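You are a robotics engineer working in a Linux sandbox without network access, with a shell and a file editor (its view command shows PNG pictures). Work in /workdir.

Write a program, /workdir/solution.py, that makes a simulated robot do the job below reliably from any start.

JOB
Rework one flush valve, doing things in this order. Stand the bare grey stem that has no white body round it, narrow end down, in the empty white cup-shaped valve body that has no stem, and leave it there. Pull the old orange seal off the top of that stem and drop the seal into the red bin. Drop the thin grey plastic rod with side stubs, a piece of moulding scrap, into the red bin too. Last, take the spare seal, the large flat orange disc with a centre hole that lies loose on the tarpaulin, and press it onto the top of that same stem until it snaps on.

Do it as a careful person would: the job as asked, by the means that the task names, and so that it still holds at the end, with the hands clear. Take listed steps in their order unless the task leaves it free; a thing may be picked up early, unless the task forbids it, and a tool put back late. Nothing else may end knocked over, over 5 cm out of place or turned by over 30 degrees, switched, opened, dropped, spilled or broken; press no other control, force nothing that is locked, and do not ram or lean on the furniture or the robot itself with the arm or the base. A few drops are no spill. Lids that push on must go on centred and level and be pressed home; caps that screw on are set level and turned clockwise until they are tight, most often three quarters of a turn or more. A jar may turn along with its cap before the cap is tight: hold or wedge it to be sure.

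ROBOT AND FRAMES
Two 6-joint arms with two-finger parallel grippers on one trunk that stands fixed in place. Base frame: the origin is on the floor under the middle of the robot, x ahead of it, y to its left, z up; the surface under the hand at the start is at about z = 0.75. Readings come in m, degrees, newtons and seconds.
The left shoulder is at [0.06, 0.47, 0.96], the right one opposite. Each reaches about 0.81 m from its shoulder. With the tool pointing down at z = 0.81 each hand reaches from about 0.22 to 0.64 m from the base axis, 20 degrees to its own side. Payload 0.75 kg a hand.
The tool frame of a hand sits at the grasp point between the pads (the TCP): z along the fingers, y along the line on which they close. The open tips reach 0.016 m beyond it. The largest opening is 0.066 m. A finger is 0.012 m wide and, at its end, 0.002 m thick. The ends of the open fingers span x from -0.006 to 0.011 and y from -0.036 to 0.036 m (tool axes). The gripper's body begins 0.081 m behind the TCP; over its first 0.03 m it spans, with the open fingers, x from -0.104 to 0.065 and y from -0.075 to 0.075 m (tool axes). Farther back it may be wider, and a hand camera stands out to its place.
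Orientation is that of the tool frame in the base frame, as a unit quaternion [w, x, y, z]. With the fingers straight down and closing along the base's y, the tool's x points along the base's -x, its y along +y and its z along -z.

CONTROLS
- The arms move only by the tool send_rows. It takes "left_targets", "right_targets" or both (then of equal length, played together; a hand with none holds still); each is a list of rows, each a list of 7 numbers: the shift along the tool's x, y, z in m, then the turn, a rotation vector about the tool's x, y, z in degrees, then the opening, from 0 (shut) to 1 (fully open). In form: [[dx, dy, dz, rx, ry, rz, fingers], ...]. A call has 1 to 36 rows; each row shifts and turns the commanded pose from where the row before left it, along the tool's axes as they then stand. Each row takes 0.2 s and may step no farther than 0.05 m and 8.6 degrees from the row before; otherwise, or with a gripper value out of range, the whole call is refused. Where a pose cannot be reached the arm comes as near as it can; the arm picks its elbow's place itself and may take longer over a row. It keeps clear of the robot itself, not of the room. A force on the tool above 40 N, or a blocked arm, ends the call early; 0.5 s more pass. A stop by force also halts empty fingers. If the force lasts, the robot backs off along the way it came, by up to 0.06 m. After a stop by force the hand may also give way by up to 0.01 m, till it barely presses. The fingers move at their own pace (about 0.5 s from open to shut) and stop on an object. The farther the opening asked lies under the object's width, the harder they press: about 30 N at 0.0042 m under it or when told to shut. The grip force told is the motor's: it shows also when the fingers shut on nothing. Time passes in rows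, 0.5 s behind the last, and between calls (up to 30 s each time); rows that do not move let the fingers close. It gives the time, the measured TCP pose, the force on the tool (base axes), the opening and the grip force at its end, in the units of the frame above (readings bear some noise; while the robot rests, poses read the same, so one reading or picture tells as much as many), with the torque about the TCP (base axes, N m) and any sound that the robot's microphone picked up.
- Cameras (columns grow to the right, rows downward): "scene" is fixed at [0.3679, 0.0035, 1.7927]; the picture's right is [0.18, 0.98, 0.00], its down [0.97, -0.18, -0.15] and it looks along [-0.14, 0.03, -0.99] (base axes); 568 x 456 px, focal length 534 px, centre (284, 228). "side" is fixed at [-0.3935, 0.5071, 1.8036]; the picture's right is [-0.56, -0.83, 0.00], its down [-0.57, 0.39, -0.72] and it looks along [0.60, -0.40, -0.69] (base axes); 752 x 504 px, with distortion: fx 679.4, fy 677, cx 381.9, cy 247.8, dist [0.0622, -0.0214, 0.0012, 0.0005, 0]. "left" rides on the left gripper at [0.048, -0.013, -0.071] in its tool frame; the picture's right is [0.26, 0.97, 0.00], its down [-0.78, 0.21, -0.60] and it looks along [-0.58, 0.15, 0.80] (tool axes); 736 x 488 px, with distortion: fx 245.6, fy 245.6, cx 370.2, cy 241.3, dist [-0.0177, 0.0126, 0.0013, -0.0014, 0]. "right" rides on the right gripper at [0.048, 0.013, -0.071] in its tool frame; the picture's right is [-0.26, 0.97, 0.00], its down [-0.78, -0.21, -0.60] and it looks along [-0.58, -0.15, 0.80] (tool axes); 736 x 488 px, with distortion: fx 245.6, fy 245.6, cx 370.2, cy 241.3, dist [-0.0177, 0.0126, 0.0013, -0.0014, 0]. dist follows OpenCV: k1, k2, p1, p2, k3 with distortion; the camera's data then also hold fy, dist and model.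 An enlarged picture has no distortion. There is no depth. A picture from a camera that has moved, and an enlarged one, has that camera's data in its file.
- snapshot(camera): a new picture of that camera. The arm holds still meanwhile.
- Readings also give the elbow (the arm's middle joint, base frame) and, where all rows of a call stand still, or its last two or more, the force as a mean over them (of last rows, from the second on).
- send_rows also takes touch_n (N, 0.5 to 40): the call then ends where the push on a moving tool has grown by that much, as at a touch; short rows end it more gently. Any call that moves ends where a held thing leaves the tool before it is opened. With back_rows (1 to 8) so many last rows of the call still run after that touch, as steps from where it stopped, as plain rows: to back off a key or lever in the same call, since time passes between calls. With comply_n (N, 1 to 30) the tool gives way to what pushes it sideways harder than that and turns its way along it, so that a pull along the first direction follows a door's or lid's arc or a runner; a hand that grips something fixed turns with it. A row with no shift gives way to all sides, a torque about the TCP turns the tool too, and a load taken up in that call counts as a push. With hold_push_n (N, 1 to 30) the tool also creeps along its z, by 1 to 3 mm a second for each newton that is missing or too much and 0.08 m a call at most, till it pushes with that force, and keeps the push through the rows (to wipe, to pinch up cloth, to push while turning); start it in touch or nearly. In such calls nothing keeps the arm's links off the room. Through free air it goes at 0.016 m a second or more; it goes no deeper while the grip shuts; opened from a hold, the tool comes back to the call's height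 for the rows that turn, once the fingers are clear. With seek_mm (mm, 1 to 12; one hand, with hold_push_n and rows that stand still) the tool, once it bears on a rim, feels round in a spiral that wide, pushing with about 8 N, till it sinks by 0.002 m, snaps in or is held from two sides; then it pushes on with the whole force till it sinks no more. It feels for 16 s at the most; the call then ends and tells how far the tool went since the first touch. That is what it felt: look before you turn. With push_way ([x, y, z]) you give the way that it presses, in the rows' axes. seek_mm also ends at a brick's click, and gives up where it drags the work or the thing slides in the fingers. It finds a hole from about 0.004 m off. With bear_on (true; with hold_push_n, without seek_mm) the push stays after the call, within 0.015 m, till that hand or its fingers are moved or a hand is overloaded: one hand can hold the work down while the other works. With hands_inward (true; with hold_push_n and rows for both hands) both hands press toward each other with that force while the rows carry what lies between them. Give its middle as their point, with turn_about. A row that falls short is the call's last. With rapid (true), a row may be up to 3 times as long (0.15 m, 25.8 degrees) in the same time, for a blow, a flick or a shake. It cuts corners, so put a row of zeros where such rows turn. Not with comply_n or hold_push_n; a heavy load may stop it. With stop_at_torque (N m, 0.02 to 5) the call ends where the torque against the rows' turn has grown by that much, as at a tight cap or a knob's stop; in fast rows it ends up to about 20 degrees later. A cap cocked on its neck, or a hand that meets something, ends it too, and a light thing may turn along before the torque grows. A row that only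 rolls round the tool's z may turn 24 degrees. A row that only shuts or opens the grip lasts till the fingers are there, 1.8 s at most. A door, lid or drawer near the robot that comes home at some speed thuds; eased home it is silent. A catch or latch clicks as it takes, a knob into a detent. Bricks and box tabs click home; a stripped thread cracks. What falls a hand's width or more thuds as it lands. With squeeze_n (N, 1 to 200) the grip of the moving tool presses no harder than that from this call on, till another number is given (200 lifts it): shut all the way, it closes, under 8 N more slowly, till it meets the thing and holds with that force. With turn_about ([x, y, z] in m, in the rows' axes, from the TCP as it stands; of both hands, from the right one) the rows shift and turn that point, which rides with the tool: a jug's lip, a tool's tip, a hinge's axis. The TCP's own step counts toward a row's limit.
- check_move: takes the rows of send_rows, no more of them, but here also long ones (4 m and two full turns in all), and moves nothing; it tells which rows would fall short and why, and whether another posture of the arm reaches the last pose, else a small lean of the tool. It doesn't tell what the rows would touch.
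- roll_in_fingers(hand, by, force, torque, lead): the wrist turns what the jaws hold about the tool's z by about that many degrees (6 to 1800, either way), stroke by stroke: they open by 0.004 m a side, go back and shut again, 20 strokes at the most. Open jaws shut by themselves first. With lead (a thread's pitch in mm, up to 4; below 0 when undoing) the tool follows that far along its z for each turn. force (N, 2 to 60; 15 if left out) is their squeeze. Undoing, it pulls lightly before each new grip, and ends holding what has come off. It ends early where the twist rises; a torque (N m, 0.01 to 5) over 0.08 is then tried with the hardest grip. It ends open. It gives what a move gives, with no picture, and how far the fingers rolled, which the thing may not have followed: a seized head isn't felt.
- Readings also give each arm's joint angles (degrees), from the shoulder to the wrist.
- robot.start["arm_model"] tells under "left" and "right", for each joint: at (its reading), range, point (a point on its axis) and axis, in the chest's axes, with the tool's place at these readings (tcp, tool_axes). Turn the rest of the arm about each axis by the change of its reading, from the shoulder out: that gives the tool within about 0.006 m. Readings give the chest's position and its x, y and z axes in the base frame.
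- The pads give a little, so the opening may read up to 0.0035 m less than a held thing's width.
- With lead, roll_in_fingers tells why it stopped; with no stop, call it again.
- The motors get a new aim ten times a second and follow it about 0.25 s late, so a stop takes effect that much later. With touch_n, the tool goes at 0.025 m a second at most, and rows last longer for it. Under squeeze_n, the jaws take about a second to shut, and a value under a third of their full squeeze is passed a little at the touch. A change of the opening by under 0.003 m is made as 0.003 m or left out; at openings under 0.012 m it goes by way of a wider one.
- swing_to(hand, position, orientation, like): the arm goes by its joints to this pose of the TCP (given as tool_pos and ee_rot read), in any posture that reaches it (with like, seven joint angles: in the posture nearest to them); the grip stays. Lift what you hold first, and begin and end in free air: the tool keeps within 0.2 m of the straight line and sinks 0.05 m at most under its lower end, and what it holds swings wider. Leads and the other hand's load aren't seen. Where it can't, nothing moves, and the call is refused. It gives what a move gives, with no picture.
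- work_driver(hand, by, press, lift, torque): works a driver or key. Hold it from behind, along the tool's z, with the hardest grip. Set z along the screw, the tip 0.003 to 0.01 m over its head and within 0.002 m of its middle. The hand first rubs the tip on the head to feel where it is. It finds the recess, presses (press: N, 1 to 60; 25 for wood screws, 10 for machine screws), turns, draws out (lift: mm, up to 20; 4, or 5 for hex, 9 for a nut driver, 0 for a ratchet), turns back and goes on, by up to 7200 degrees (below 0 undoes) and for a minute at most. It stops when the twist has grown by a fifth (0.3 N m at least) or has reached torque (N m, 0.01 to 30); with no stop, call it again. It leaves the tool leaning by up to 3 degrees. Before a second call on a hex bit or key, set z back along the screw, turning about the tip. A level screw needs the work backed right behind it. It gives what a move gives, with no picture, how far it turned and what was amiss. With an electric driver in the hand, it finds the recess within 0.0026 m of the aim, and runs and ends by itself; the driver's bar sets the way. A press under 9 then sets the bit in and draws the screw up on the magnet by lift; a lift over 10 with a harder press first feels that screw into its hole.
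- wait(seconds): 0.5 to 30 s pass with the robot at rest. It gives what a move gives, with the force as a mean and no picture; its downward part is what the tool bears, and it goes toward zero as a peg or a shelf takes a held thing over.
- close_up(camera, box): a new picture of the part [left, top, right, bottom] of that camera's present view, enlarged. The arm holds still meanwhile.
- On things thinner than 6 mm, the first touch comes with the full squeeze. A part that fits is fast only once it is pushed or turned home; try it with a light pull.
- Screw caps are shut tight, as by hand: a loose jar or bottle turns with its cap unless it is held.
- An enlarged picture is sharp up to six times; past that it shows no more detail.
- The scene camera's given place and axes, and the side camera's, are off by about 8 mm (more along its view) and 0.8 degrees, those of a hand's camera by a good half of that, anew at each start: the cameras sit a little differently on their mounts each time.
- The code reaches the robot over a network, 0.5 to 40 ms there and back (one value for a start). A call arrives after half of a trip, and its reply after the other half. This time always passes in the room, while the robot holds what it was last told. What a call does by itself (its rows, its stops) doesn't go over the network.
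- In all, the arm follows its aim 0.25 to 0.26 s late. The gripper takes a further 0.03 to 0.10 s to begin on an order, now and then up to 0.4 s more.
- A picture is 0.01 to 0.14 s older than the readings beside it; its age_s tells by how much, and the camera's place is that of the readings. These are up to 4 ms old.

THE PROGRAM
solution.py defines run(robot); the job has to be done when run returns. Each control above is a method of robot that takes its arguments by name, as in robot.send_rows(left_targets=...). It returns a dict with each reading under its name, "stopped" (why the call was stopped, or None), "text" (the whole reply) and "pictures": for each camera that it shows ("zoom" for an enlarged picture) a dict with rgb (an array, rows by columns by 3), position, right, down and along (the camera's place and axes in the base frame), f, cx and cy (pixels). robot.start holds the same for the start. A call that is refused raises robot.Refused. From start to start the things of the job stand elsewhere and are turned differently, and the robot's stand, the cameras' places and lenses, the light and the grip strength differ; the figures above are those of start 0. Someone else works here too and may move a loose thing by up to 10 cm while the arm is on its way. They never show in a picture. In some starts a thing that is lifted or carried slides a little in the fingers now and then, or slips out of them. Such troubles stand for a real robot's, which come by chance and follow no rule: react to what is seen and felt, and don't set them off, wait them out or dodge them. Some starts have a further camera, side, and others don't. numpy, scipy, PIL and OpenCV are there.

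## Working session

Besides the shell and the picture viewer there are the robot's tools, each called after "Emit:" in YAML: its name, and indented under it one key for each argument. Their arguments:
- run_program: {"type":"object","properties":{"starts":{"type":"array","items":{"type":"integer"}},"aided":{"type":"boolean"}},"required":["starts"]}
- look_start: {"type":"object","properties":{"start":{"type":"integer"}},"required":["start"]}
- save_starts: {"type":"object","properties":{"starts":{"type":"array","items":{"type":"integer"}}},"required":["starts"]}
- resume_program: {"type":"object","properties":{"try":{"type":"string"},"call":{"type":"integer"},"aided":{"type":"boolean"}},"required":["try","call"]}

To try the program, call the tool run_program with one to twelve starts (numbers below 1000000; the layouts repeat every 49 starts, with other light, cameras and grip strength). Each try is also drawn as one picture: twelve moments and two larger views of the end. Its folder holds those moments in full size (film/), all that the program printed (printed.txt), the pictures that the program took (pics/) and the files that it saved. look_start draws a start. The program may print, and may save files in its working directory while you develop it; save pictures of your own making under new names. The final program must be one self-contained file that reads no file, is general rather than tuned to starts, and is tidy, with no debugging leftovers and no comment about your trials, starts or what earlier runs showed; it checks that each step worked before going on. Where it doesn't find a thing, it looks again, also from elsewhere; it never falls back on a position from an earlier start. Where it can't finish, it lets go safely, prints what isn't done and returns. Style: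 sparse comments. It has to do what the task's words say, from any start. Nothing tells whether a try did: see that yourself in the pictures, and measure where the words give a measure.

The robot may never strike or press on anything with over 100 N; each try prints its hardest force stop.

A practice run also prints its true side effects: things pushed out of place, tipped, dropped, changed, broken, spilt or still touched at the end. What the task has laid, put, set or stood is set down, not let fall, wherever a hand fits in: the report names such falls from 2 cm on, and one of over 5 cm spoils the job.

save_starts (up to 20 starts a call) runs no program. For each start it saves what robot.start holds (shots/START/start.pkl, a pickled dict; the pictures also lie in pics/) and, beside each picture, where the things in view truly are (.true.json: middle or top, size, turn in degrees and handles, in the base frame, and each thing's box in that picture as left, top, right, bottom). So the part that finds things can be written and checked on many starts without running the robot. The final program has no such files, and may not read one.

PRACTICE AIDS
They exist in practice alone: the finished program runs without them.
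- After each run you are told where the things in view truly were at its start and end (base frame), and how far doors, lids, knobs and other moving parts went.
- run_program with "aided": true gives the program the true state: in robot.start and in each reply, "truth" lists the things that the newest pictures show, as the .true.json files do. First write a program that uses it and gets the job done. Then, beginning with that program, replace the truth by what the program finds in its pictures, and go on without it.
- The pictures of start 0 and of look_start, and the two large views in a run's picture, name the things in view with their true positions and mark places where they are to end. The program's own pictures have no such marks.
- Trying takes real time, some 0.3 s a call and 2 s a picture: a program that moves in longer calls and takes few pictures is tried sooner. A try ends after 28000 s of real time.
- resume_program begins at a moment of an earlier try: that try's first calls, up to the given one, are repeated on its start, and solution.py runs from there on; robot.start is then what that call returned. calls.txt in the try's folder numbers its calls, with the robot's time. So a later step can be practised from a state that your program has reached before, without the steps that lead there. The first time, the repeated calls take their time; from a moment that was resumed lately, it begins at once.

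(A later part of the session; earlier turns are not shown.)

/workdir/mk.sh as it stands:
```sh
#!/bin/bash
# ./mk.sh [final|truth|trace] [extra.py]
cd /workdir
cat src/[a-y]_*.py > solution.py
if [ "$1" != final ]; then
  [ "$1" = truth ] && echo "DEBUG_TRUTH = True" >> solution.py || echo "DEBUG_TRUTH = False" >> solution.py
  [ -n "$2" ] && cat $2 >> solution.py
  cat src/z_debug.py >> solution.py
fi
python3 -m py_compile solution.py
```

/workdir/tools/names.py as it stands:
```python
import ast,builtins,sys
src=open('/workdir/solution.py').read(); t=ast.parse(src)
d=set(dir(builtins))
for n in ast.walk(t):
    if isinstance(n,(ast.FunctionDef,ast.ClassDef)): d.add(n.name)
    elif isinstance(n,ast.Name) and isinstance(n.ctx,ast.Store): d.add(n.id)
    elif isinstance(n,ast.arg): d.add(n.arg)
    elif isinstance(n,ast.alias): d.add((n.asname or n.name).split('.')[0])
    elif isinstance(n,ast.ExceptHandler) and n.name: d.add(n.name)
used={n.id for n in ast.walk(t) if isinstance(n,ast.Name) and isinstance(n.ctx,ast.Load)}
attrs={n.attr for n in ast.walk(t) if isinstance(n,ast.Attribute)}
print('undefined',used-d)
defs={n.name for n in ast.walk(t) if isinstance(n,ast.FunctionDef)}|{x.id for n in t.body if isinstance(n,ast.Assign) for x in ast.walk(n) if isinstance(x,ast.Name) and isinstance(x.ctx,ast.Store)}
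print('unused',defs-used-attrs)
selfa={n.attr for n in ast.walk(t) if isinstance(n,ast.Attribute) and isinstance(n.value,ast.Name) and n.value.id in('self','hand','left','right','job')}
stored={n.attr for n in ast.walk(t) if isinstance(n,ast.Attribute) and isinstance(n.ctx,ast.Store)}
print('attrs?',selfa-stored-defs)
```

```bash
cd /workdir && cat src/a_head.py src/b_vision.py
```

```text
"""Rework one flush valve: stem into its body, old seal and sprue into the bin, spare seal on."""
from collections import namedtuple
from copy import copy
from itertools import product
from types import SimpleNamespace

import cv2
import numpy as np
from scipy.ndimage import map_coordinates
from scipy.optimize import least_squares
from scipy.spatial import cKDTree
from scipy.spatial.transform import Rotation

UP = np.array([0, 0, 1.0])
FLAT = np.array([1, 1, 0.0])
TABLE = 0.75
BENCH = ((0.16, -0.42), (0.76, 0.50))
WIDE_BENCH = ((0.16, -0.42), (0.80, 0.80))

# Round parts: outline as (radius, height) about a centre, that centre's height, and colour.
Round = namedtuple("Round", "outline height paint")
DISC = ((0.0283, 0.00175), (0.029, 0.0009), (0.029, -0.0009), (0.0283, -0.00175))
SEAL = Round(DISC, 0.235, "orange")
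SEAL_FROM_BELOW = Round(DISC, 0.235, "red")
SPARE = Round(DISC, 0.002, "orange")
FLANGE = Round(((0.029, 0), (0.0295, -0.001), (0.0295, -0.003)), 0.212, "pale")
CUP = Round(((0.0385, 0), (0.039, -0.001), (0.039, -0.012), (0.0328, -0.013), (0.0328, -0.105),
             (0.025, -0.118)), 0.118, "pale")
SEAL_RADIUS, SEAL_THICKNESS = 0.029, 0.0035
PEG_RADIUS, COLLAR_RADIUS, COLLAR_DEPTH = 0.006, 0.0095, 0.0035
SPRUE_LENGTH, SPRUE_RADIUS = 0.099, 0.003
BIN_SIZE = np.array([0.20, 0.26, 0.125])


class Trouble(Exception):
    """A step did not go as it should."""


def need(found, trouble):
    if not found:
        raise Trouble(trouble)
    return found


def first(things):
    return next(iter(things), None)


def norm(v):
    return float(np.linalg.norm(v))


def unit(v):
    return np.asarray(v, float) / np.linalg.norm(v)


def turn(rotvec):
    return Rotation.from_rotvec(rotvec).as_matrix()


def rotvec(matrix):
    return Rotation.from_matrix(matrix).as_rotvec()


def bearing(angle):
    return np.array([np.cos(angle), np.sin(angle), 0])


def tilt_to(axis):
    side = np.cross(UP, axis)
    return turn(side / max(norm(side), 1e-12) * np.arctan2(norm(side), axis[2]))


def degrees_between(a, b):
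    return np.degrees(np.arccos(np.clip(unit(a) @ unit(b), -1, 1)))


# ---------------------------------------------------------------- seeing

def blur(image, sigma):
    return cv2.GaussianBlur(image, (0, 0), sigma)


def sample(image, uv):
    return map_coordinates(image, [uv[..., 1], uv[..., 0]], order=1, mode="nearest")


def peaks(score, count, spacing):
    score = score.copy()
    for _ in range(count):
        i, j = np.unravel_index(score.argmax(), score.shape)
        yield i, j, score[i, j]
        score[max(0, i - spacing):i + spacing, max(0, j - spacing):j + spacing] = -9


def edges(image, uv, normal, reach):
    """The steepest rise along each normal, to a fraction of a pixel, and its height."""
    offsets = np.arange(-reach, reach + 0.1, 0.25)
    line = uv[:, None] + offsets[None, :, None] * normal[:, None]
    rise = sample(image, line + normal[:, None]) - sample(image, line - normal[:, None])
    best = rise.argmax(1)
    i, j = np.arange(len(best)), np.clip(best, 2, len(offsets) - 3)
    a, b, c = rise[i, j - 2], rise[i, j], rise[i, j + 2]
    shift = offsets[j] + 0.5 * np.clip((a - c) / np.minimum(2 * (a - 2 * b + c), -1e-9), -1, 1)
    return uv + shift[:, None] * normal, b * (j == best)


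class View:
    """A picture with the pose of its camera."""

    def __init__(self, picture, axes=None, place=None):
        self.rgb = picture["rgb"]
        self.size = np.array(self.rgb.shape[1::-1])
        given = np.column_stack([picture["right"], picture["down"], picture["along"]])
        self.axes = given if axes is None else axes
        self.place = np.array(picture["position"], float) if place is None else place
        self.focal = np.array([picture["f"], picture.get("fy", picture["f"])])
        self.middle = np.array([picture["cx"], picture["cy"]])
        self.dist = picture.get("dist")

    def pixels(self, rays):
        xy = rays[..., :2] / np.maximum(rays[..., 2:], 1e-3)
        if self.dist is not None:
            k1, k2, p1, p2, k3 = self.dist
            x, y = xy[..., 0], xy[..., 1]
            r = np.minimum(x * x + y * y, 4)
            xy = np.stack([x * k + 2 * p1 * x * y + p2 * (r + 2 * x * x),
                           y * k + p1 * (r + 2 * y * y) + 2 * p2 * x * y], -1)
        return xy * self.focal + self.middle

    def project(self, points):
        return self.pixels((np.asarray(points) - self.place) @ self.axes)

    def inside(self, uv, margin=0):
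        return ((uv > margin) & (uv < self.size - 1 - margin)).all(-1)

    def scale(self, point):
        return self.focal[0] / max((point - self.place) @ self.axes[:, 2], 0.03)

    def paint(self, name):
        r, g, b = cv2.split(self.rgb.astype("f4"))
        if name == "pale":
            return np.minimum(np.minimum(r, g), b) / 255
        amount = {"red": r - g, "orange": np.minimum(r - b, 4 * (g - b)),
                  "crimson": r - g - 2 * np.maximum(g - b - 0.05 * r, 0)}[name]
        return np.clip(amount / (r + 40), 0, 1)

    def plan(self, image, z, area, cell):
        """The image laid flat on the plane at height z: values, where seen, and the points."""
        (x0, y0), (x1, y1) = area
        x, y = np.meshgrid(np.arange(x0, x1, cell), np.arange(y0, y1, cell), indexing="ij")
        points = np.stack([x, y, np.full_like(x, z)], -1)
        uv = self.project(points)
        smooth = blur(image, np.clip(0.4 * cell * self.scale(points.mean((0, 1))), 0.3, 3))
        return sample(smooth, uv), self.inside(uv), points


def around(point, radius):
    return point[:2] - radius, point[:2] + radius


def circle(radius, count):
    a = np.linspace(0, 2 * np.pi, count, endpoint=False)
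    return radius * np.c_[np.cos(a), np.sin(a), 0 * a]


def painted_share(view, paint, centre, radius):
    """The share of a level circle that shows this colour."""
    uv = view.project(centre + circle(radius, 36))
    return np.mean((sample(view.paint(paint), uv) > 0.25) & view.inside(uv))


def clutter_round(view, centre):
    """Points that fill the white things lying round a place, taken to be about as high as they are wide."""
    flat, seen, points = view.plan(view.paint("pale"), TABLE + 0.04, around(centre, 0.25), 0.008)
    white = (flat > np.percentile(flat, 30) + 0.25) & seen
    white = cv2.morphologyEx(white.astype("u1"), cv2.MORPH_OPEN, np.ones((2, 2)))
    height = 0.025 + 0.02 * cv2.distanceTransform(white, cv2.DIST_L2, 3)
    return np.concatenate([points[(white > 0) & (height > z)] + (z - 0.04) * UP for z in np.arange(0.01, 0.11, 0.01)])


def silhouette(view, part, centre, axis, count=120):
    """Points on a round part's outline, in its own frame, and their outward normals in the view."""
    points = np.concatenate([circle(radius, 180) + z * UP for radius, z in part.outline])
    uv = view.project(points @ tilt_to(axis).T + centre)
    hull = cv2.convexHull(uv.astype("f4"), returnPoints=False)[:, 0]
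    hull = np.r_[hull, hull[0]]
    sides = np.diff(uv[hull], axis=0)
    lengths = np.linalg.norm(sides, axis=1) + 1e-9
    bridging = abs(np.diff(hull // 180)) > 1
    ends = np.cumsum(lengths * ~bridging)
    along = (np.arange(count) + 0.5) / count * ends[-1]
    i = np.searchsorted(ends, along)
    w = ((ends[i] - along) / lengths[i])[:, None]
    return (points[hull[i]] * w + points[hull[i + 1]] * (1 - w),
            np.c_[sides[i, 1], -sides[i, 0]] / lengths[i, None])


def fit_round(view, image, part, centre, axis=UP, rigid=0):
    """Centre and axis of a round part from its outline; fit is the share of the outline found.

    The axis is kept as given for the first rigid of the five passes."""
    base, state = tilt_to(axis), np.r_[centre, 0, 0]

    def place(points, s):
        return view.project(points @ tilt_to(unit(base @ [s[3], s[4], 1])).T + s[:3])

    widest = np.clip(0.004 * view.scale(centre), 3, 14)
    for k, reach in enumerate([*np.geomspace(widest, 2.5, 4), 2.5]):
        points, out = silhouette(view, part, state[:3], unit(base @ [state[3], state[4], 1]))
        found, rise = edges(image, place(points, state), -out, reach)
        ok = (rise > 0.04) & view.inside(found, 3)
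        if ok.sum() < 25:
            return None
        free = np.array([1, 1, 1, k >= rigid, k >= rigid])
        result = least_squares(
            lambda s: np.r_[((place(points[ok], s * free) - found[ok]) * out[ok]).sum(1), s[3:] * 3],
            state, x_scale=[1e-3] * 3 + [0.02] * 2, loss="cauchy", f_scale=max(0.5, reach / 6),
            max_nfev=25)
        state = result.x * free
    return SimpleNamespace(centre=state[:3], axis=unit(base @ [state[3], state[4], 1]),
                           fit=(abs(result.fun[:-2]) < 1).sum() / len(points))


def locate_round(view, part, guess, span, axis=UP, rigid=3):
    """The round part within span of a guess, whatever its height."""
    image = view.paint(part.paint)
    distance, radius = norm(guess - view.place), part.outline[1][0]
    ray = unit(guess - view.place)
    across = unit(np.cross(view.axes[:, 1], ray))
    steps = np.arange(-span, span + 1e-9, radius / 10)
    depths = min(0.18 * distance, span) * np.linspace(-1, 1, 7)
    shifts = np.stack(np.meshgrid(steps, steps, depths), -1)
    shifts = shifts.reshape(-1, 3) @ np.array([across, np.cross(ray, across), ray])
    points, out = silhouette(view, part, guess, axis, 32)
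    width = max(1.5, 0.1 * radius * view.scale(guess))
    soft = blur(image, width / 2)
    uv = view.project((points @ tilt_to(axis).T + guess)[None] + shifts[:, None])
    step = np.clip(sample(soft, uv - width * out) - sample(soft, uv + width * out), -0.2, 0.2)
    score = (step * view.inside(uv)).mean(1).reshape(-1, len(depths))
    starts = shifts.reshape(-1, len(depths), 3)[score.argmax(0), np.arange(len(depths))]
    starts, sharp, fits = starts[np.argsort(-score.max(0))], blur(image, 1), []
    for shift in (*starts, 0):
        found = fit_round(view, sharp, part, guess + shift, axis, rigid)
        if found and norm(found.centre - guess) < 1.5 * span + 0.005:
            fits.append(found)
            if found.fit > 0.8:
                break
    return max(fits, key=lambda found: found.fit, default=None)


def find_round(view, part, area=BENCH):
    """All such parts that stand upright at their proper height on the bench, the best first."""
    cell, radius, image = 0.002, part.outline[1][0], view.paint(part.paint)
    flat, seen, points = view.plan(image, TABLE + part.height, area, cell)
    slope = np.gradient(blur(flat, 1))
    size = np.hypot(*slope) + 0.02
    x, y = np.mgrid[-26:27, -26:27] * cell
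    r = np.hypot(x, y) + 1e-9
    ring = np.exp(-0.5 * ((r - radius) / cell) ** 2)
    score = sum(cv2.filter2D((g * seen / size).astype("f4"), -1, -ring * k / r / ring.sum(),
                             borderType=cv2.BORDER_CONSTANT) for g, k in zip(slope, (x, y)))
    parts, sharp = [], blur(image, 0.8)
    for i, j, value in peaks(score, 8, 12):
        fits = [fit_round(view, sharp, part, points[i, j], rigid=k) for k in (5, 2) if value > 0.2]
        fits = [f for f in fits if f and f.fit > 0.6 and degrees_between(f.axis, UP) < 12]
        if not fits:
            continue
        found = max(fits, key=lambda f: f.fit)
        ray = found.centre - view.place
        if abs(found.centre[2] - points[i, j, 2]) > 0.02 + 0.05 * norm(ray):
            continue
        if part.paint == "orange" and np.median(sample(image, view.project(found.centre + circle(0.013, 24)))) < 0.3:
            continue
        found.centre = view.place + ray * (points[i, j, 2] - view.place[2]) / ray[2]
        found.rank = found.fit + value
        if found.rank > 1.15 and all(norm(found.centre - other.centre) > 0.015 for other in parts):
            parts.append(found)
    return sorted(parts, key=lambda found: -found.rank)


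def shades(view):
    return np.log(blur(view.paint("pale"), 0.8) + 0.05)


def circle_under(seal, z, radius, span, worth):
    """The level circle at height z that best fits an edge seen through the seal's hole, and its score."""
    view, image, out = seal.view, shades(seal.view), circle(1, int(radius / 0.00008))

    def scores(centres):
        rays = centres[:, None] + radius * out - view.place
        seen = True
        for face in (-0.5, 0.5):
            hole = seal.centre + face * SEAL_THICKNESS * seal.axis - view.place
            through = rays * (hole @ seal.axis / (rays @ seal.axis))[..., None]
            seen = seen & (np.linalg.norm(through - hole, axis=-1) < PEG_RADIUS - 0.0005)
        inner, outer = (sample(image, view.project(view.place + rays + d * out)) for d in (-0.00025, 0.00025))
        return (worth(inner, outer) * seen).sum(1)

    best = seal.centre * FLAT + z * UP
    for reach, step in ((span, 0.00025), (0.0005, 0.00005)):
        x, y = np.mgrid[-reach:reach + 1e-9:step, -reach:reach + 1e-9:step].reshape(2, -1)
        centres = best + np.c_[x, y, 0 * x]
        score = scores(centres)
        best = centres[score.argmax()]
    return best, score.max()


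def find_peg(seal, z):
    """The peg's top at height z, from the edge of its shaded collar against the lit flange."""
    centre, score = circle_under(seal, z - COLLAR_DEPTH, COLLAR_RADIUS, 0.01,
                                 lambda inner, outer: np.clip(outer - inner - 0.3, -0.3, 1))
    return SimpleNamespace(centre=centre + COLLAR_DEPTH * UP) if score > 6 else None


def off_peg(seal, z):
    """How far a seal that rests on the peg lies off its middle.

    The gap beside the peg is darker than any shadow on it. A peg just beyond the hole shows no gap."""
    hole = seal.view.project(seal.centre - SEAL_THICKNESS / 2 * seal.axis + circle(PEG_RADIUS - 0.0005, 72))
    darkest = sample(shades(seal.view), hole).min()
    centre, _ = circle_under(seal, z, PEG_RADIUS, 0.003, lambda inner, outer:
                             np.clip(inner - outer, 0, 0.4) * np.clip(0.9 + darkest - outer, 0, 0.7))
    miss = (seal.centre - centre) * FLAT
    return miss if norm(miss) > 0.00075 else 0.001 * unit((seal.view.place - seal.centre) * FLAT)


def has_sunk(seal):
    """Whether the peg has come up through the seal's hole, and so hides the hole's far wall."""
    away = unit(np.cross(seal.axis, np.cross(seal.centre - seal.view.place, seal.axis)))
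    wall = [seal.centre - 0.0006 * seal.axis + PEG_RADIUS * turn(a * seal.axis) @ away
            for a in np.linspace(-0.6, 0.6, 15)]
    return np.median(sample(seal.view.paint("red"), seal.view.project(wall))) < 0.25


def find_rods(view, area, shortest=0.085):
    """Thin pale rods on the table, the best first: centre, direction and seen length."""
    cell = 0.001
    flat, seen, points = view.plan(view.paint("pale"), TABLE + SPRUE_RADIUS, area, cell)
    ridge = cv2.morphologyEx(np.log(flat + 0.04), cv2.MORPH_TOPHAT,
                             cv2.getStructuringElement(cv2.MORPH_ELLIPSE, (17, 17)))
    rods, red = [], view.paint("red")
    for level in (0.3, 0.4, 0.5, 0.65, 0.8):
        count, labels, stats, _ = cv2.connectedComponentsWithStats(((ridge > level) & seen).astype("u1"))
        for k in range(1, count):
            if not 150 < stats[k, cv2.CC_STAT_AREA] < 1100:
                continue
            blob = labels == k
            middle = points[blob].mean(0)
            along, across, _ = np.linalg.svd(points[blob] - middle, full_matrices=False)[2]
            s, t = (points[blob] - middle) @ along, (points[blob] - middle) @ across
            length = np.ptp(s)
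            if not shortest < length < 0.116 or t.std() > 0.0032:
                continue
            centre = middle + along * (s.max() + s.min()) / 2
            line = centre + np.linspace(-0.4, 0.4, 20)[:, None] * length * along
            on, left, right = (sample(flat, ((line + d * across)[:, :2] - area[0])[:, ::-1] / cell)
                               for d in (0, 0.009, -0.009))
            contrast = np.percentile(np.log((on + 0.04) / (np.maximum(left, right) + 0.04)), 25)
            rank = contrast - 10 * abs(length - SPRUE_LENGTH) - abs(contrast / 2 - level) / 4
            grey = np.median(sample(red, view.project(line))) < 0.12
            if grey and np.median(on) > 0.25 and contrast > 0.3 and rank > 0:
                rods.append(SimpleNamespace(centre=centre, axis=along, length=length, rank=rank))
    return sorted(rods, key=lambda rod: -rod.rank)


def bin_corners(centre, yaw, margin=0):
    shape = [(x * w, y * w, z) for x, y in product((-0.5, 0.5), repeat=2) for z, w in ((0, 0.94), (1, 0.99))]
    return (shape * (BIN_SIZE + 2 * margin * FLAT)) @ turn(yaw * UP).T + [centre[0], centre[1], TABLE]


def bin_shadow(view, centre, yaw, margin=0):
    mask = np.zeros(view.rgb.shape[:2], "u1")
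    corners = view.project(bin_corners(centre, yaw, margin)).astype("i4")
    return cv2.fillConvexPoly(mask, cv2.convexHull(corners), 1) > 0


def bin_colour(view):
    return cv2.morphologyEx((view.paint("crimson") > 0.3).astype("u1"), cv2.MORPH_OPEN, np.ones((3, 3)))


def bin_has_moved(view, known):
    """Whether red shows outside the bin's known place; an arm over the bin does not mislead this."""
    near, far = (bin_shadow(view, known.centre, known.yaw, margin) for margin in (0.02, 0.08))
    return bin_colour(view)[far & ~near].sum() > 0.001 * view.scale(known.centre) ** 2


def find_bin(view):
    red = bin_colour(view)
    flat, seen, points = view.plan(red.astype("f4"), TABLE + 0.06, BENCH, 0.005)
    share = cv2.boxFilter((flat * seen).astype("f4"), -1, (41, 41), borderType=cv2.BORDER_CONSTANT)
    i, j, value = next(peaks(share, 1, 1))
    if value < 0.4:
        return None
    count, labels, stats, _ = cv2.connectedComponentsWithStats(red)
    parts = [k for k in np.unique(labels[bin_shadow(view, points[i, j], 0)])
             if k and stats[k, cv2.CC_STAT_AREA] > 60]
    outline = cv2.convexHull(np.argwhere(np.isin(labels, parts))[:, ::-1].astype("f4"))[:, 0]
    ways = circle(1, 72)[:, :2].T
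    extent = (outline @ ways).max(0)
    whole = view.inside(outline[(outline @ ways).argmax(0)], 2)

    def misfit(s):
        return ((view.project(bin_corners(s, s[2])) @ ways).max(0) - extent)[whole]

    tolerance = 0.004 * view.scale(points[i, j])
    result = min((least_squares(misfit, [*points[i, j, :2], yaw], x_scale=[0.01, 0.01, 0.1],
                                loss="cauchy", f_scale=tolerance) for yaw in np.arange(4) * np.pi / 4),
                 key=lambda r: r.cost)
    fit = (abs(result.fun) < 2 * tolerance).sum() / len(whole)
    return SimpleNamespace(centre=np.r_[result.x[:2], TABLE], yaw=result.x[2], fit=fit) if fit > 0.5 else None


def fingertip_outline(gap):
    points, tangents = [], []
    for side in (-1, 1):
        y = side * gap / 2
        corners = np.array([[0.0130, y + side * 0.01065, -0.006], [0.0084, y + side * 0.0013, 0.016],
                            [0.0084, y, 0.016], [-0.0018, y, 0.016],
                            [-0.0091, y + side * 0.00195, -0.006]])
        for a, b, count in ((0, 1, 14), (2, 3, 10), (3, 4, 14)):
            for w in np.linspace(0.12, 0.88, count):
                points.append(corners[a] * (1 - w) + corners[b] * w)
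                tangents.append(side * unit(corners[b] - corners[a]))
    return np.array(points), np.array(tangents)


def fit_mount(views, gaps):
    """A hand camera's true pose in the tool frame, from where it sees the fingertips."""
    shots = []
    for view, gap in zip(views, gaps):
        points, tangents = fingertip_outline(gap)
        way = view.project(points + 1e-4 * tangents) - view.project(points)
        normals = np.c_[-way[:, 1], way[:, 0]] / np.linalg.norm(way, axis=1)[:, None]
        shots.append((view, (points - view.place) @ view.axes, normals,
                      np.log(view.rgb.max(2).astype("f4") + 12)))
    shifts = np.mgrid[-14:14.1:0.8, -12:12.1:0.8, -26:26:2].reshape(3, -1).T / 1000
    score = 0
    for view, rays, normals, image in shots:
        uv, soft = view.pixels(rays[None, ::2] - shifts[:, None]), blur(image, 2.5)
        step = sample(soft, uv + 4 * normals[::2]) - sample(soft, uv - 4 * normals[::2])
        score = score + np.clip(step, -0.3, 0.3).mean(1)
    error = np.r_[shifts[score.argmax()], 0, 0, 0]
    spread = np.array([0.006, 0.006, 0.012, 0.009, 0.009, 0.009])

    def place(view, rays, e):
        return view.pixels((rays - e[:3]) @ turn(e[3:]))

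    for reach in (10, 6, 3):
        found = [edges(blur(image, 1), place(view, rays, error), normals, reach)
                 for view, rays, normals, image in shots]
        result = least_squares(
            lambda e: np.concatenate([((place(view, rays, e) - uv) * normals).sum(1)[rise > 0.1]
                                      for (view, rays, normals, _), (uv, rise) in zip(shots, found)]
                                     + [e / spread]),
            error, x_scale=1e-3, loss="soft_l1", f_scale=0.7)
        error = result.x
    view = views[0]
    return SimpleNamespace(axes=view.axes @ turn(error[3:]), place=view.place + view.axes @ error[:3],
                           fit=(abs(result.fun[:-6]) < 1).sum() / sum(len(shot[1]) for shot in shots))
```

```bash
cd /workdir && cat src/c_hand.py src/d_plan.py
```

```text
# ---------------------------------------------------------------- moving

UPPER_ARM, FOREARM, WRIST, CRANK = 0.3058, 0.30, 0.20, 11.23
STRETCH = 0.57
PAD = np.array([0.003, 0, 0])
TIP, FULL_GAP = 0.016, 0.066


def tool(heading, pitch):
    """Tool axes that lean from straight down toward a heading (radians) by pitch (degrees)."""
    return turn(heading * UP) @ turn([0, -np.radians(pitch), 0]) @ np.diag([-1.0, 1, -1])


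def posture(shoulder, place, axes):
    """Where elbow and wrist lie for a tool pose, and how far the arm is stretched and bent."""
    wrist = place - WRIST * axes[:, 2]
    span = wrist - shoulder
    out, stretch = unit(span * FLAT), norm(span)
    cosine = (stretch ** 2 + UPPER_ARM ** 2 - FOREARM ** 2) / (2 * stretch * UPPER_ARM)
    upper = np.arctan2(span @ out, span[2]) - np.arccos(min(cosine, 1))
    elbow = shoulder + UPPER_ARM * (np.sin(upper) * out + np.cos(upper) * UP)
    hinge = np.cross(wrist - elbow, axes[:, 2])
    return SimpleNamespace(
        wrist=wrist, elbow=elbow, stretch=stretch, heading=np.arctan2(out[1], out[0]),
        upper=np.degrees(upper), lower=degrees_between(wrist - elbow, UP),
        bend=degrees_between(wrist - elbow, axes[:, 2]),
        twist=degrees_between(hinge, np.cross(UP, out)), roll=degrees_between(hinge, axes[:, 1]))


class Link:
    """Calls the robot, and keeps its newest readings and the sounds that it has heard."""

    def __init__(self, robot):
        self.robot, self.readings, self.heard = robot, robot.start, ""

    def call(self, control, **arguments):
        try:
            reply = getattr(self.robot, control)(**arguments)
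        except self.robot.Refused as refusal:
            raise Trouble(f"{control} was refused: {refusal}") from None
        if "left_tool_pos" in reply:
            self.readings = reply
        self.heard += "".join(line for line in reply["text"].splitlines() if line.startswith("heard"))
        return reply

    def snapshot(self, camera):
        return self.call("snapshot", camera=camera)["pictures"][camera]

    def close_up(self, camera, box):
        return self.call("close_up", camera=camera, box=[int(edge) for edge in box])["pictures"]["zoom"]


class Hand:
    """One arm. Its joints stick and sag, so exact moves go in short steps against the readings."""

    def __init__(self, link, side):
        self.link, self.side = link, side
        start = link.robot.start
        self.shoulder = np.add(start["chest position"], start["arm_model"][side]["point"][1])
        self.picture = start["pictures"][side]
        self.aim, self.aim_axes = self.place, self.read_axes
        self.opening = min(1.0, self.gap / FULL_GAP)
        self.lean = np.eye(3)
        camera = View(self.picture)
        self.mount = SimpleNamespace(axes=self.axes.T @ camera.axes, fit=0,
                                     place=self.axes.T @ (camera.place - self.place))

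    @property
    def place(self):
        return np.array(self.link.readings[self.side + "_tool_pos"])

    @property
    def force(self):
        return np.array(self.link.readings[self.side + "_contact_force"])

    @property
    def gap(self):
        return self.link.readings[self.side + "_finger_gap"]

    @property
    def read_axes(self):
        w, x, y, z = self.link.readings[self.side + "_ee_rot"]
        return Rotation.from_quat([x, y, z, w]).as_matrix()

    @property
    def axes(self):
        """The true tool axes: the read ones, put right by what the camera saw of level things."""
        return self.lean @ self.read_axes

    @property
    def holding(self):
        return self.opening == 0 and self.gap > 0.001

    @property
    def past_straight(self):
        return self.link.readings[self.side + "_joint angles"][5] < 5

    def heading(self, point):
        return np.arctan2(point[1] - self.shoulder[1], point[0] - self.shoulder[0])

    def stretch(self, place, axes):
        return posture(self.shoulder, place, axes).stretch

    def reaches(self, place, axes):
        arm = posture(self.shoulder, place, axes)
        return arm.stretch < STRETCH and arm.bend < 116

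    def start_afresh(self, trouble=None):
        """After a stop, or a pose out of reach, the robot's rows go on from where the arm has got to."""
        self.aim, self.aim_axes = self.place, self.read_axes
        need(not trouble, f"the {self.side} arm {trouble}")

    def check(self, reply):
        if reply["stopped"]:
            self.start_afresh("was stopped: " + reply["stopped"])

    def send(self, rows):
        for k in range(0, len(rows), 36):
            self.check(self.link.call("send_rows", **{self.side + "_targets": rows[k:k + 36]}))

    def command(self, aim, aim_axes, step=0.03):
        """Go straight to an aim. The tool turns the short way as seen from the arm, which swings round too."""
        shift, sweep = aim - self.aim, (self.heading(aim) - self.heading(self.aim)) * UP
        start, spin = self.aim_axes, rotvec(self.aim_axes.T @ turn(-sweep) @ aim_axes)
        count = int(max(norm(shift) / step, np.degrees(norm(start.T @ sweep + spin)) / 6,
                        np.degrees(norm(sweep) + norm(spin)) / 8)) + 1
        rows = []
        for share in np.arange(1, count + 1) / count:
            before, self.aim_axes = self.aim_axes, turn(share * sweep) @ start @ turn(share * spin)
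            rows.append([*map(float, before.T @ shift / count),
                         *map(float, np.degrees(rotvec(before.T @ self.aim_axes))), float(self.opening)])
        self.aim = np.array(aim, float)
        self.send(rows)

    def move(self, place, axes=None, step=0.03):
        step = min(step, 0.015) if self.holding else step
        self.command(place, self.aim_axes if axes is None else self.lean.T @ axes, step)
        short = max(norm(self.aim - self.place), 0.25 * norm(rotvec(self.aim_axes.T @ self.read_axes)))
        if short > 0.022:
            self.start_afresh(short > 0.04 and "falls short")

    def nudge(self, shift, axes=None):
        spin = np.zeros(3) if axes is None else rotvec(axes @ self.axes.T)
        self.command(self.aim + shift, turn(0.6 * spin) @ self.aim_axes, 0.012)
        if norm(self.aim - self.place) > 0.075:
            self.start_afresh("does not follow")

    def track(self, place, axes, step=0.008, slack=0.0012):
        """Follow a straight line in steps and come to rest within slack of its end."""
        start = self.place
        count = int(norm(place - start) / step) + 1
        for i in range(1, count + 16):
            error = start + (place - start) * min(1, i / count) - self.place
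            if i > count:
                near = abs(error) < slack
                if near.all() and norm(rotvec(axes @ self.axes.T)) < 0.012:
                    return
                error = error * np.where(near, 0.4, 1)
            self.nudge(error, axes)

    def bear_down(self, contact, axes, force, until=None):
        """Sink onto what lies at the contact point and push; returns the unloaded force reading."""
        free = min(self.force[2], 14)
        for _ in range(60):
            height = self.place[2] - contact[2]
            if height > 0.006:
                free = max(free, self.force[2]) if self.force[2] < 16 else free
            free = max(free, 4)
            if self.force[2] > free + force or norm(self.force) > 37 or (until and until in self.link.heard):
                return free
            if height < -0.025:
                break
            steer = 0.7 if self.force[2] < free + 3 else 0
            self.nudge(steer * (contact - self.place) * FLAT - np.clip(height / 3, 0.002, 0.008) * UP,
                       axes if steer else None)
        raise Trouble("nothing was felt under the hand")

    def push(self, force, until):
        """Press straight down till a sound is heard or the force reads this much."""
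        for _ in range(30):
            if until in self.link.heard or self.force[2] > force or norm(self.force) > 37:
                return
            self.nudge(-0.002 * UP)

    def ease(self, rest=6):
        """Take a downward push off without lifting."""
        for _ in range(20):
            if self.force[2] < rest:
                return
            self.nudge(np.clip(0.0004 * self.force[2], 0.002, 0.008) * UP)

    def touch_down(self, contact, axes):
        self.bear_down(contact, axes, 5)
        self.ease(0)

    def swing(self, place, axes):
        """Go by the joints, which may carry the wrist through its straight position."""
        arm = posture(self.shoulder, place, axes)
        like = [np.degrees(arm.heading) * (-1 if self.side == "left" else 1), arm.upper - CRANK, 0,
                arm.lower - arm.upper + CRANK, 0, degrees_between(axes[:, 2], UP) - arm.lower, 0]
        x, y, z, w = map(float, Rotation.from_matrix(axes).as_quat())
        reply = self.link.call("swing_to", hand=self.side, position=[*map(float, place)],
                               orientation=[w, x, y, z], like=[*map(float, like)])
        self.aim, self.aim_axes = np.array(place), axes
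        self.check(reply)

    def fingers(self, opening):
        self.opening = opening
        self.send([[0, 0, 0, 0, 0, 0, float(opening)]] * 4)

    def view(self, picture, place=None, axes=None):
        place, axes = (self.place, self.axes) if place is None else (place, axes)
        return View(picture, axes @ self.mount.axes, place + axes @ self.mount.place)

    def look(self):
        return self.view(self.link.snapshot(self.side))

    def zoom(self, point, radius):
        whole = self.view(self.picture)
        ray = unit(point - whole.place)
        across = unit(np.cross(ray, whole.axes[:, 1]))
        a = np.linspace(0, 2 * np.pi, 13)[:, None]
        uv = whole.project(point + radius * (np.cos(a) * across + np.sin(a) * np.cross(ray, across)))
        low = np.clip(uv.min(0), 0, whole.size - 40)
        high = np.clip(uv.max(0), low + 40, whole.size)
        return self.view(self.link.close_up(self.side, (*low, *high)))

    def locate(self, part, guess, span, least=0.6, axis=UP, tilt="level"):
        """A round part near the guess. Its tilt is "known", "free", or "level" and so shows the hand's lean."""
        depth = part.outline[-1][1]
        view = self.zoom(guess + 0.35 * depth * UP, span + part.outline[1][0] - 0.2 * depth + 0.003)
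        found = locate_round(view, part, guess, span, axis, {"known": 5, "level": 3, "free": 0}[tilt])
        if found is None or found.fit < least or degrees_between(found.axis, axis) > (30 if tilt == "free" else 9):
            return None
        found.view = view
        if tilt == "level":
            correction = tilt_to(found.axis).T
            self.lean = correction @ self.lean
            found.centre = self.place + correction @ (found.centre - self.place)
        return found

    def calibrate(self):
        """Find how the hand's camera truly sits, from two looks at the fingertips."""
        left, top = self.picture["cx"] - (140 if self.side == "left" else 160), self.picture["cy"] - 141
        views, gaps = [], []
        for opening in (0.3, 1):
            self.fingers(opening)
            view = View(self.link.close_up(self.side, (left, top, left + 300, top + 200)))
            view.axes, view.place = self.read_axes.T @ view.axes, self.read_axes.T @ (view.place - self.place)
            views.append(view)
            gaps.append(self.gap)
        self.mount = max(self.mount, fit_mount(views, gaps), key=lambda mount: mount.fit)


# ---------------------------------------------------------------- keeping clear

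CLEAR_HEIGHT = 1.06
STAND_FRONT, STAND_TOP = 0.18, 0.825


def box_points(x, y, z):
    ranges = [np.linspace(low, high, int((high - low) / 0.025) + 2) for low, high in (x, y, z)]
    return np.array(list(product(*ranges)))


HAND_BODY = np.concatenate([
    box_points((-0.033, 0.033), (-0.076, 0.076), (-0.112, -0.068)),
    box_points((0.030, 0.065), (-0.028, 0.005), (-0.088, -0.060)),
    box_points((-0.112, -0.040), (-0.024, 0.024), (-0.148, -0.090)),
    box_points((-0.032, 0.032), (-0.032, 0.032), (-0.225, -0.112))])


def finger_points(gap):
    return np.array([(0.003 + x * width, side * (gap / 2 + thickness), z)
                     for x, side in product((-1, 1), repeat=2)
                     for z, width, thickness in ((TIP, 0.006, 0.002), (-0.006, 0.012, 0.011),
                                                 (-0.03, 0.02, 0.022), (-0.058, 0.029, 0.028))])


def beyond(*overhangs):
    """Signed distance from a solid, given how far points lie outside each pair of its faces."""
    overhangs = np.array(overhangs)
    return np.linalg.norm(np.maximum(overhangs, 0), axis=0) + np.minimum(overhangs.max(0), 0)


def off_segment(points, a, b):
    points, a, b = points * FLAT, a * FLAT, b * FLAT
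    share = np.clip((points - a) @ (b - a) / max((b - a) @ (b - a), 1e-9), 0, 1)
    return np.linalg.norm(points - a - share[..., None] * (b - a), axis=-1)


class Room:
    """What an arm has to keep clear of: the robot's stand, the bin, the valve and any clutter."""

    def __init__(self, reject_bin, valve, clutter=(), shift=np.zeros(3)):
        self.bin, self.bin_axes = reject_bin.centre + shift * FLAT, turn(reject_bin.yaw * UP)
        self.valve = valve + shift * FLAT
        clutter = [point + shift * FLAT for point in clutter if norm((point - valve) * FLAT) > 0.13]
        self.clutter = cKDTree(clutter) if clutter else None

    def off_bin(self, points):
        local = (points - self.bin) @ self.bin_axes
        return beyond(*(abs(local[..., k]) - BIN_SIZE[k] / 2 for k in (0, 1)), local[..., 2] - BIN_SIZE[2])

    def off_others(self, points):
        gaps = [self.off_bin(points), beyond(points[..., 0] - STAND_FRONT, points[..., 2] - STAND_TOP)]
        return np.min(gaps + ([self.clutter.query(points)[0]] if self.clutter else []), axis=0)

    def distance(self, points):
        out, height = np.linalg.norm((points - self.valve) * FLAT, axis=-1), points[..., 2] - TABLE
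        return np.min([beyond(out - 0.039, height - CUP.height), beyond(out - 0.03, height - 0.24),
                       self.off_others(points)], axis=0)

    def clearance(self, hand, place, axes, gap):
        """The hand's and forearm's least distance from things; -1 where the arm can't take the pose."""
        arm = posture(hand.shoulder, place, axes)
        if arm.stretch > STRETCH + 0.01 or not 20 < arm.bend < 118 or arm.twist > 70 or arm.roll > 145:
            return -1
        forearm = np.linspace(arm.wrist, arm.elbow, 12)
        body = np.r_[HAND_BODY, finger_points(gap)] @ axes.T + place
        return min(self.distance(body).min(), self.distance(forearm).min() - 0.033)

    def way_in(self, hand, place, axes, gap):
        """The best point at a clear height from which a straight move leads to the pose."""
        def worth(entry):
            least = min(self.clearance(hand, p, axes, gap) for p in np.linspace(place, entry, 7))
            return min(least, 0.035) - 0.05 * norm((entry - place) * FLAT), least, entry

        above = place * FLAT + (CLEAR_HEIGHT - 0.02) * UP
        entries = [above] + [above + far * bearing(k * np.pi / 6)
                             for far in (0.05, 0.1, 0.16) for k in range(12)]
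        return max(map(worth, entries), key=lambda option: option[0])[1:]

    def choose(self, hand, grasps):
        """The grasp that best joins ease (a low cost) with clearance, and its way in."""
        def worth(grasp):
            return 40 * min(grasp.clearance, 0.03) - grasp.cost - 3 * (grasp.clearance < 0.008)

        for grasp in grasps:
            grasp.clearance = self.clearance(hand, grasp.place, grasp.axes, grasp.gap)
        best = None
        for grasp in sorted(grasps, key=worth, reverse=True)[:25]:
            if best is not None and worth(grasp) <= worth(best):
                break
            least, grasp.entry = self.way_in(hand, grasp.place + 0.03 * UP, grasp.axes, grasp.gap)
            grasp.clearance = min(grasp.clearance, least)
            best = grasp if best is None else max(best, grasp, key=worth)
        return need(best, "there is no way to take hold")


def table_grasp(point, heading, pitch, gap, cost):
    """The pose in which the fingertips' lowest corners touch the table either side of a point."""
    axes, slope = tool(heading, pitch), np.sin(np.radians(pitch))
    offset = 0.002 * abs(slope) * UP - axes @ [PAD[0] + 0.003 * np.clip(10 * slope, -1, 1), 0, TIP]
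    return SimpleNamespace(place=point * FLAT + TABLE * UP + offset, offset=offset, axes=axes, heading=heading,
                           gap=gap, cost=cost)


def disc_grasps(hand, centre, pitches):
    return [table_grasp(centre, hand.heading(centre) + np.radians(swivel), pitch, FULL_GAP,
                        (pitch / 22) ** 2 + abs(swivel) / 300)
            for swivel in range(-135, 136, 15) for pitch in pitches]


def into_the_open(room, hand, grasp, centre, pitch):
    """The shortest clear shift that brings a gripped seal to where it can be taken with this pitch."""
    def cost(shift):
        ease = max(min(room.clearance(hand, other.place + lift * UP, other.axes, other.gap) for lift in (0, 0.04))
                   for other in disc_grasps(hand, centre + shift, [pitch])[::3])
        way = min(min(room.clearance(hand, grasp.place + share * shift, grasp.axes, grasp.gap),
                      room.distance(centre + share * shift) - SEAL_RADIUS) for share in (0.3, 0.6, 1))
        return norm(shift) + 10 * max(0, 0.03 - ease) + 50 * max(0, min(0.015, grasp.clearance) - way)

    return min((far * bearing(k * np.pi / 9) for far in (0.05, 0.08, 0.11, 0.15) for k in range(18)), key=cost)


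def out_of_the_way(room, hand, centre):
    """The shift of the valve that best makes room for the hand at a seal that lies beside it."""
    def cost(shift):
        after, foot = copy(room), (room.valve + shift) * FLAT + TABLE * UP
        after.valve = room.valve + shift
        ease = max(after.clearance(hand, grasp.place, grasp.axes, grasp.gap)
                   for grasp in disc_grasps(hand, centre, [0]))
        total = norm(shift) + 5 * max(0, 0.025 - ease) + 3 * max(0, norm((foot - hand.shoulder) * FLAT) - 0.46)
        total += 10 * max(0, 0.06 - off_segment(centre, room.valve, foot))
        return total + 3 * max(0, 0.1 - room.off_others(foot))

    return min((far * bearing(k * np.pi / 9) for far in (0.05, 0.08, 0.11) for k in range(18)), key=cost)


def rod_grasps(hand, rod, room):
    """Ways to take a rod: across it, askew so that it swings square, or by first raking it into the open."""
    options, line = [], rod.centre + np.linspace(-0.05, 0.05, 11)[:, None] * rod.axis
    for along, flip, skew, pitch in product((0, -0.02, 0.02, -0.034, 0.034), (0, np.pi),
                                            (0, -20, 20, -35, 35, -50, 50, -90, 90), range(-45, 46, 9)):
        spin, point, rake = np.radians(skew), rod.centre + along * rod.axis, None
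        heading = np.arctan2(rod.axis[1], rod.axis[0]) + flip + spin
        cost = (pitch / 50) ** 2 + (along / 0.055) ** 2
        if abs(skew) < 90:
            gap = min(FULL_GAP, (0.026 + 0.008 * abs(np.sin(spin))) / np.cos(spin))
            cost += (skew / 55) ** 2 + abs(skew * pitch) / 1200
            free = not skew or room.distance(point + (line - point) @ turn(spin * UP).T).min() > 0.008
        else:
            point, gap, cost = point + 0.011 * bearing(heading), 0.045, cost + 1.2
            rake = -0.06 * bearing(heading)
            free = abs(along) < 0.03 and room.distance(line + rake).min() > room.distance(line).min() + 0.02
        grasp = table_grasp(point, heading, pitch, gap, cost)
        grasp.from_rod, grasp.rake = grasp.place - rod.centre, rake
        view = hand.view(hand.picture, grasp.place + 0.08 * UP, grasp.axes)
        if free and view.inside(view.project(line)).mean() > 0.6:
            if rake is None or room.clearance(hand, grasp.place + rake, grasp.axes, gap) > 0.01:
                options.append(grasp)
    return options


def work_spot(room, left, right, loose):
    """The handiest place for the valve that both hands reach, past the loose things (point, radius)."""
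    def cost(spot):
        reach = norm((spot - right.shoulder) * FLAT)
        total = norm(spot - room.valve) + 8 * max(0, reach - 0.725) + 8 * max(0, 0.6 - reach)
        total += 3 * max(0, norm((spot - left.shoulder) * FLAT) - 0.53) + 8 * max(0, 0.25 - spot[0])
        total += 3 * max(0, 0.14 - room.off_bin(spot * FLAT + TABLE * UP))
        brush = [0.05 + radius - off_segment(point, room.valve, spot) for point, radius in loose]
        crowd = [0.12 - norm((point - spot) * FLAT) for point, _ in loose]
        return total + (8 * max([0] + brush) + 0.7 * max([0] + crowd)) * (norm(spot - room.valve) > 0)

    return min((room.valve + far * bearing(k * np.pi / 18)
                for far in np.arange(0, 0.22, 0.01) for k in range(36)), key=cost)
```

```bash
cd /workdir && ./mk.sh final && python3 tools/names.py; wc -l solution.py; awk 'length>120' solution.py | wc -l; grep -n "open(\|truth\|DEBUG\|import os\|pickle\|RESUME" solution.py; grep -c "#" solution.py; grep -n "#" solution.py | cut -c1-140; cp solution.py old/final_079.py
```

```text
undefined set()
unused {'run', '__init__'}
attrs? set()
1642 solution.py
0
828:def into_the_open(room, hand, grasp, centre, pitch):
1443:        shift = into_the_open(room, hand, grasp, centre, pitch)
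15
20:# Round parts: outline as (radius, height) about a centre, that centre's height, and colour.
78:# ---------------------------------------------------------------- seeing
464:# ---------------------------------------------------------------- moving
718:# ---------------------------------------------------------------- keeping clear
895:# ---------------------------------------------------------------- the job
928:    # -- getting about
975:    # -- finding things
1055:    # -- holding by a rim
1117:    # -- the stem
1207:    # -- the old seal
1225:        # It is eased up only while moving: an aim wound up at rest would jerk it out of the cup's hole.
1304:    # -- the bin
1347:    # -- flat things
1454:    # -- the spare seal
1567:    # -- beginning, troubles and the end
```

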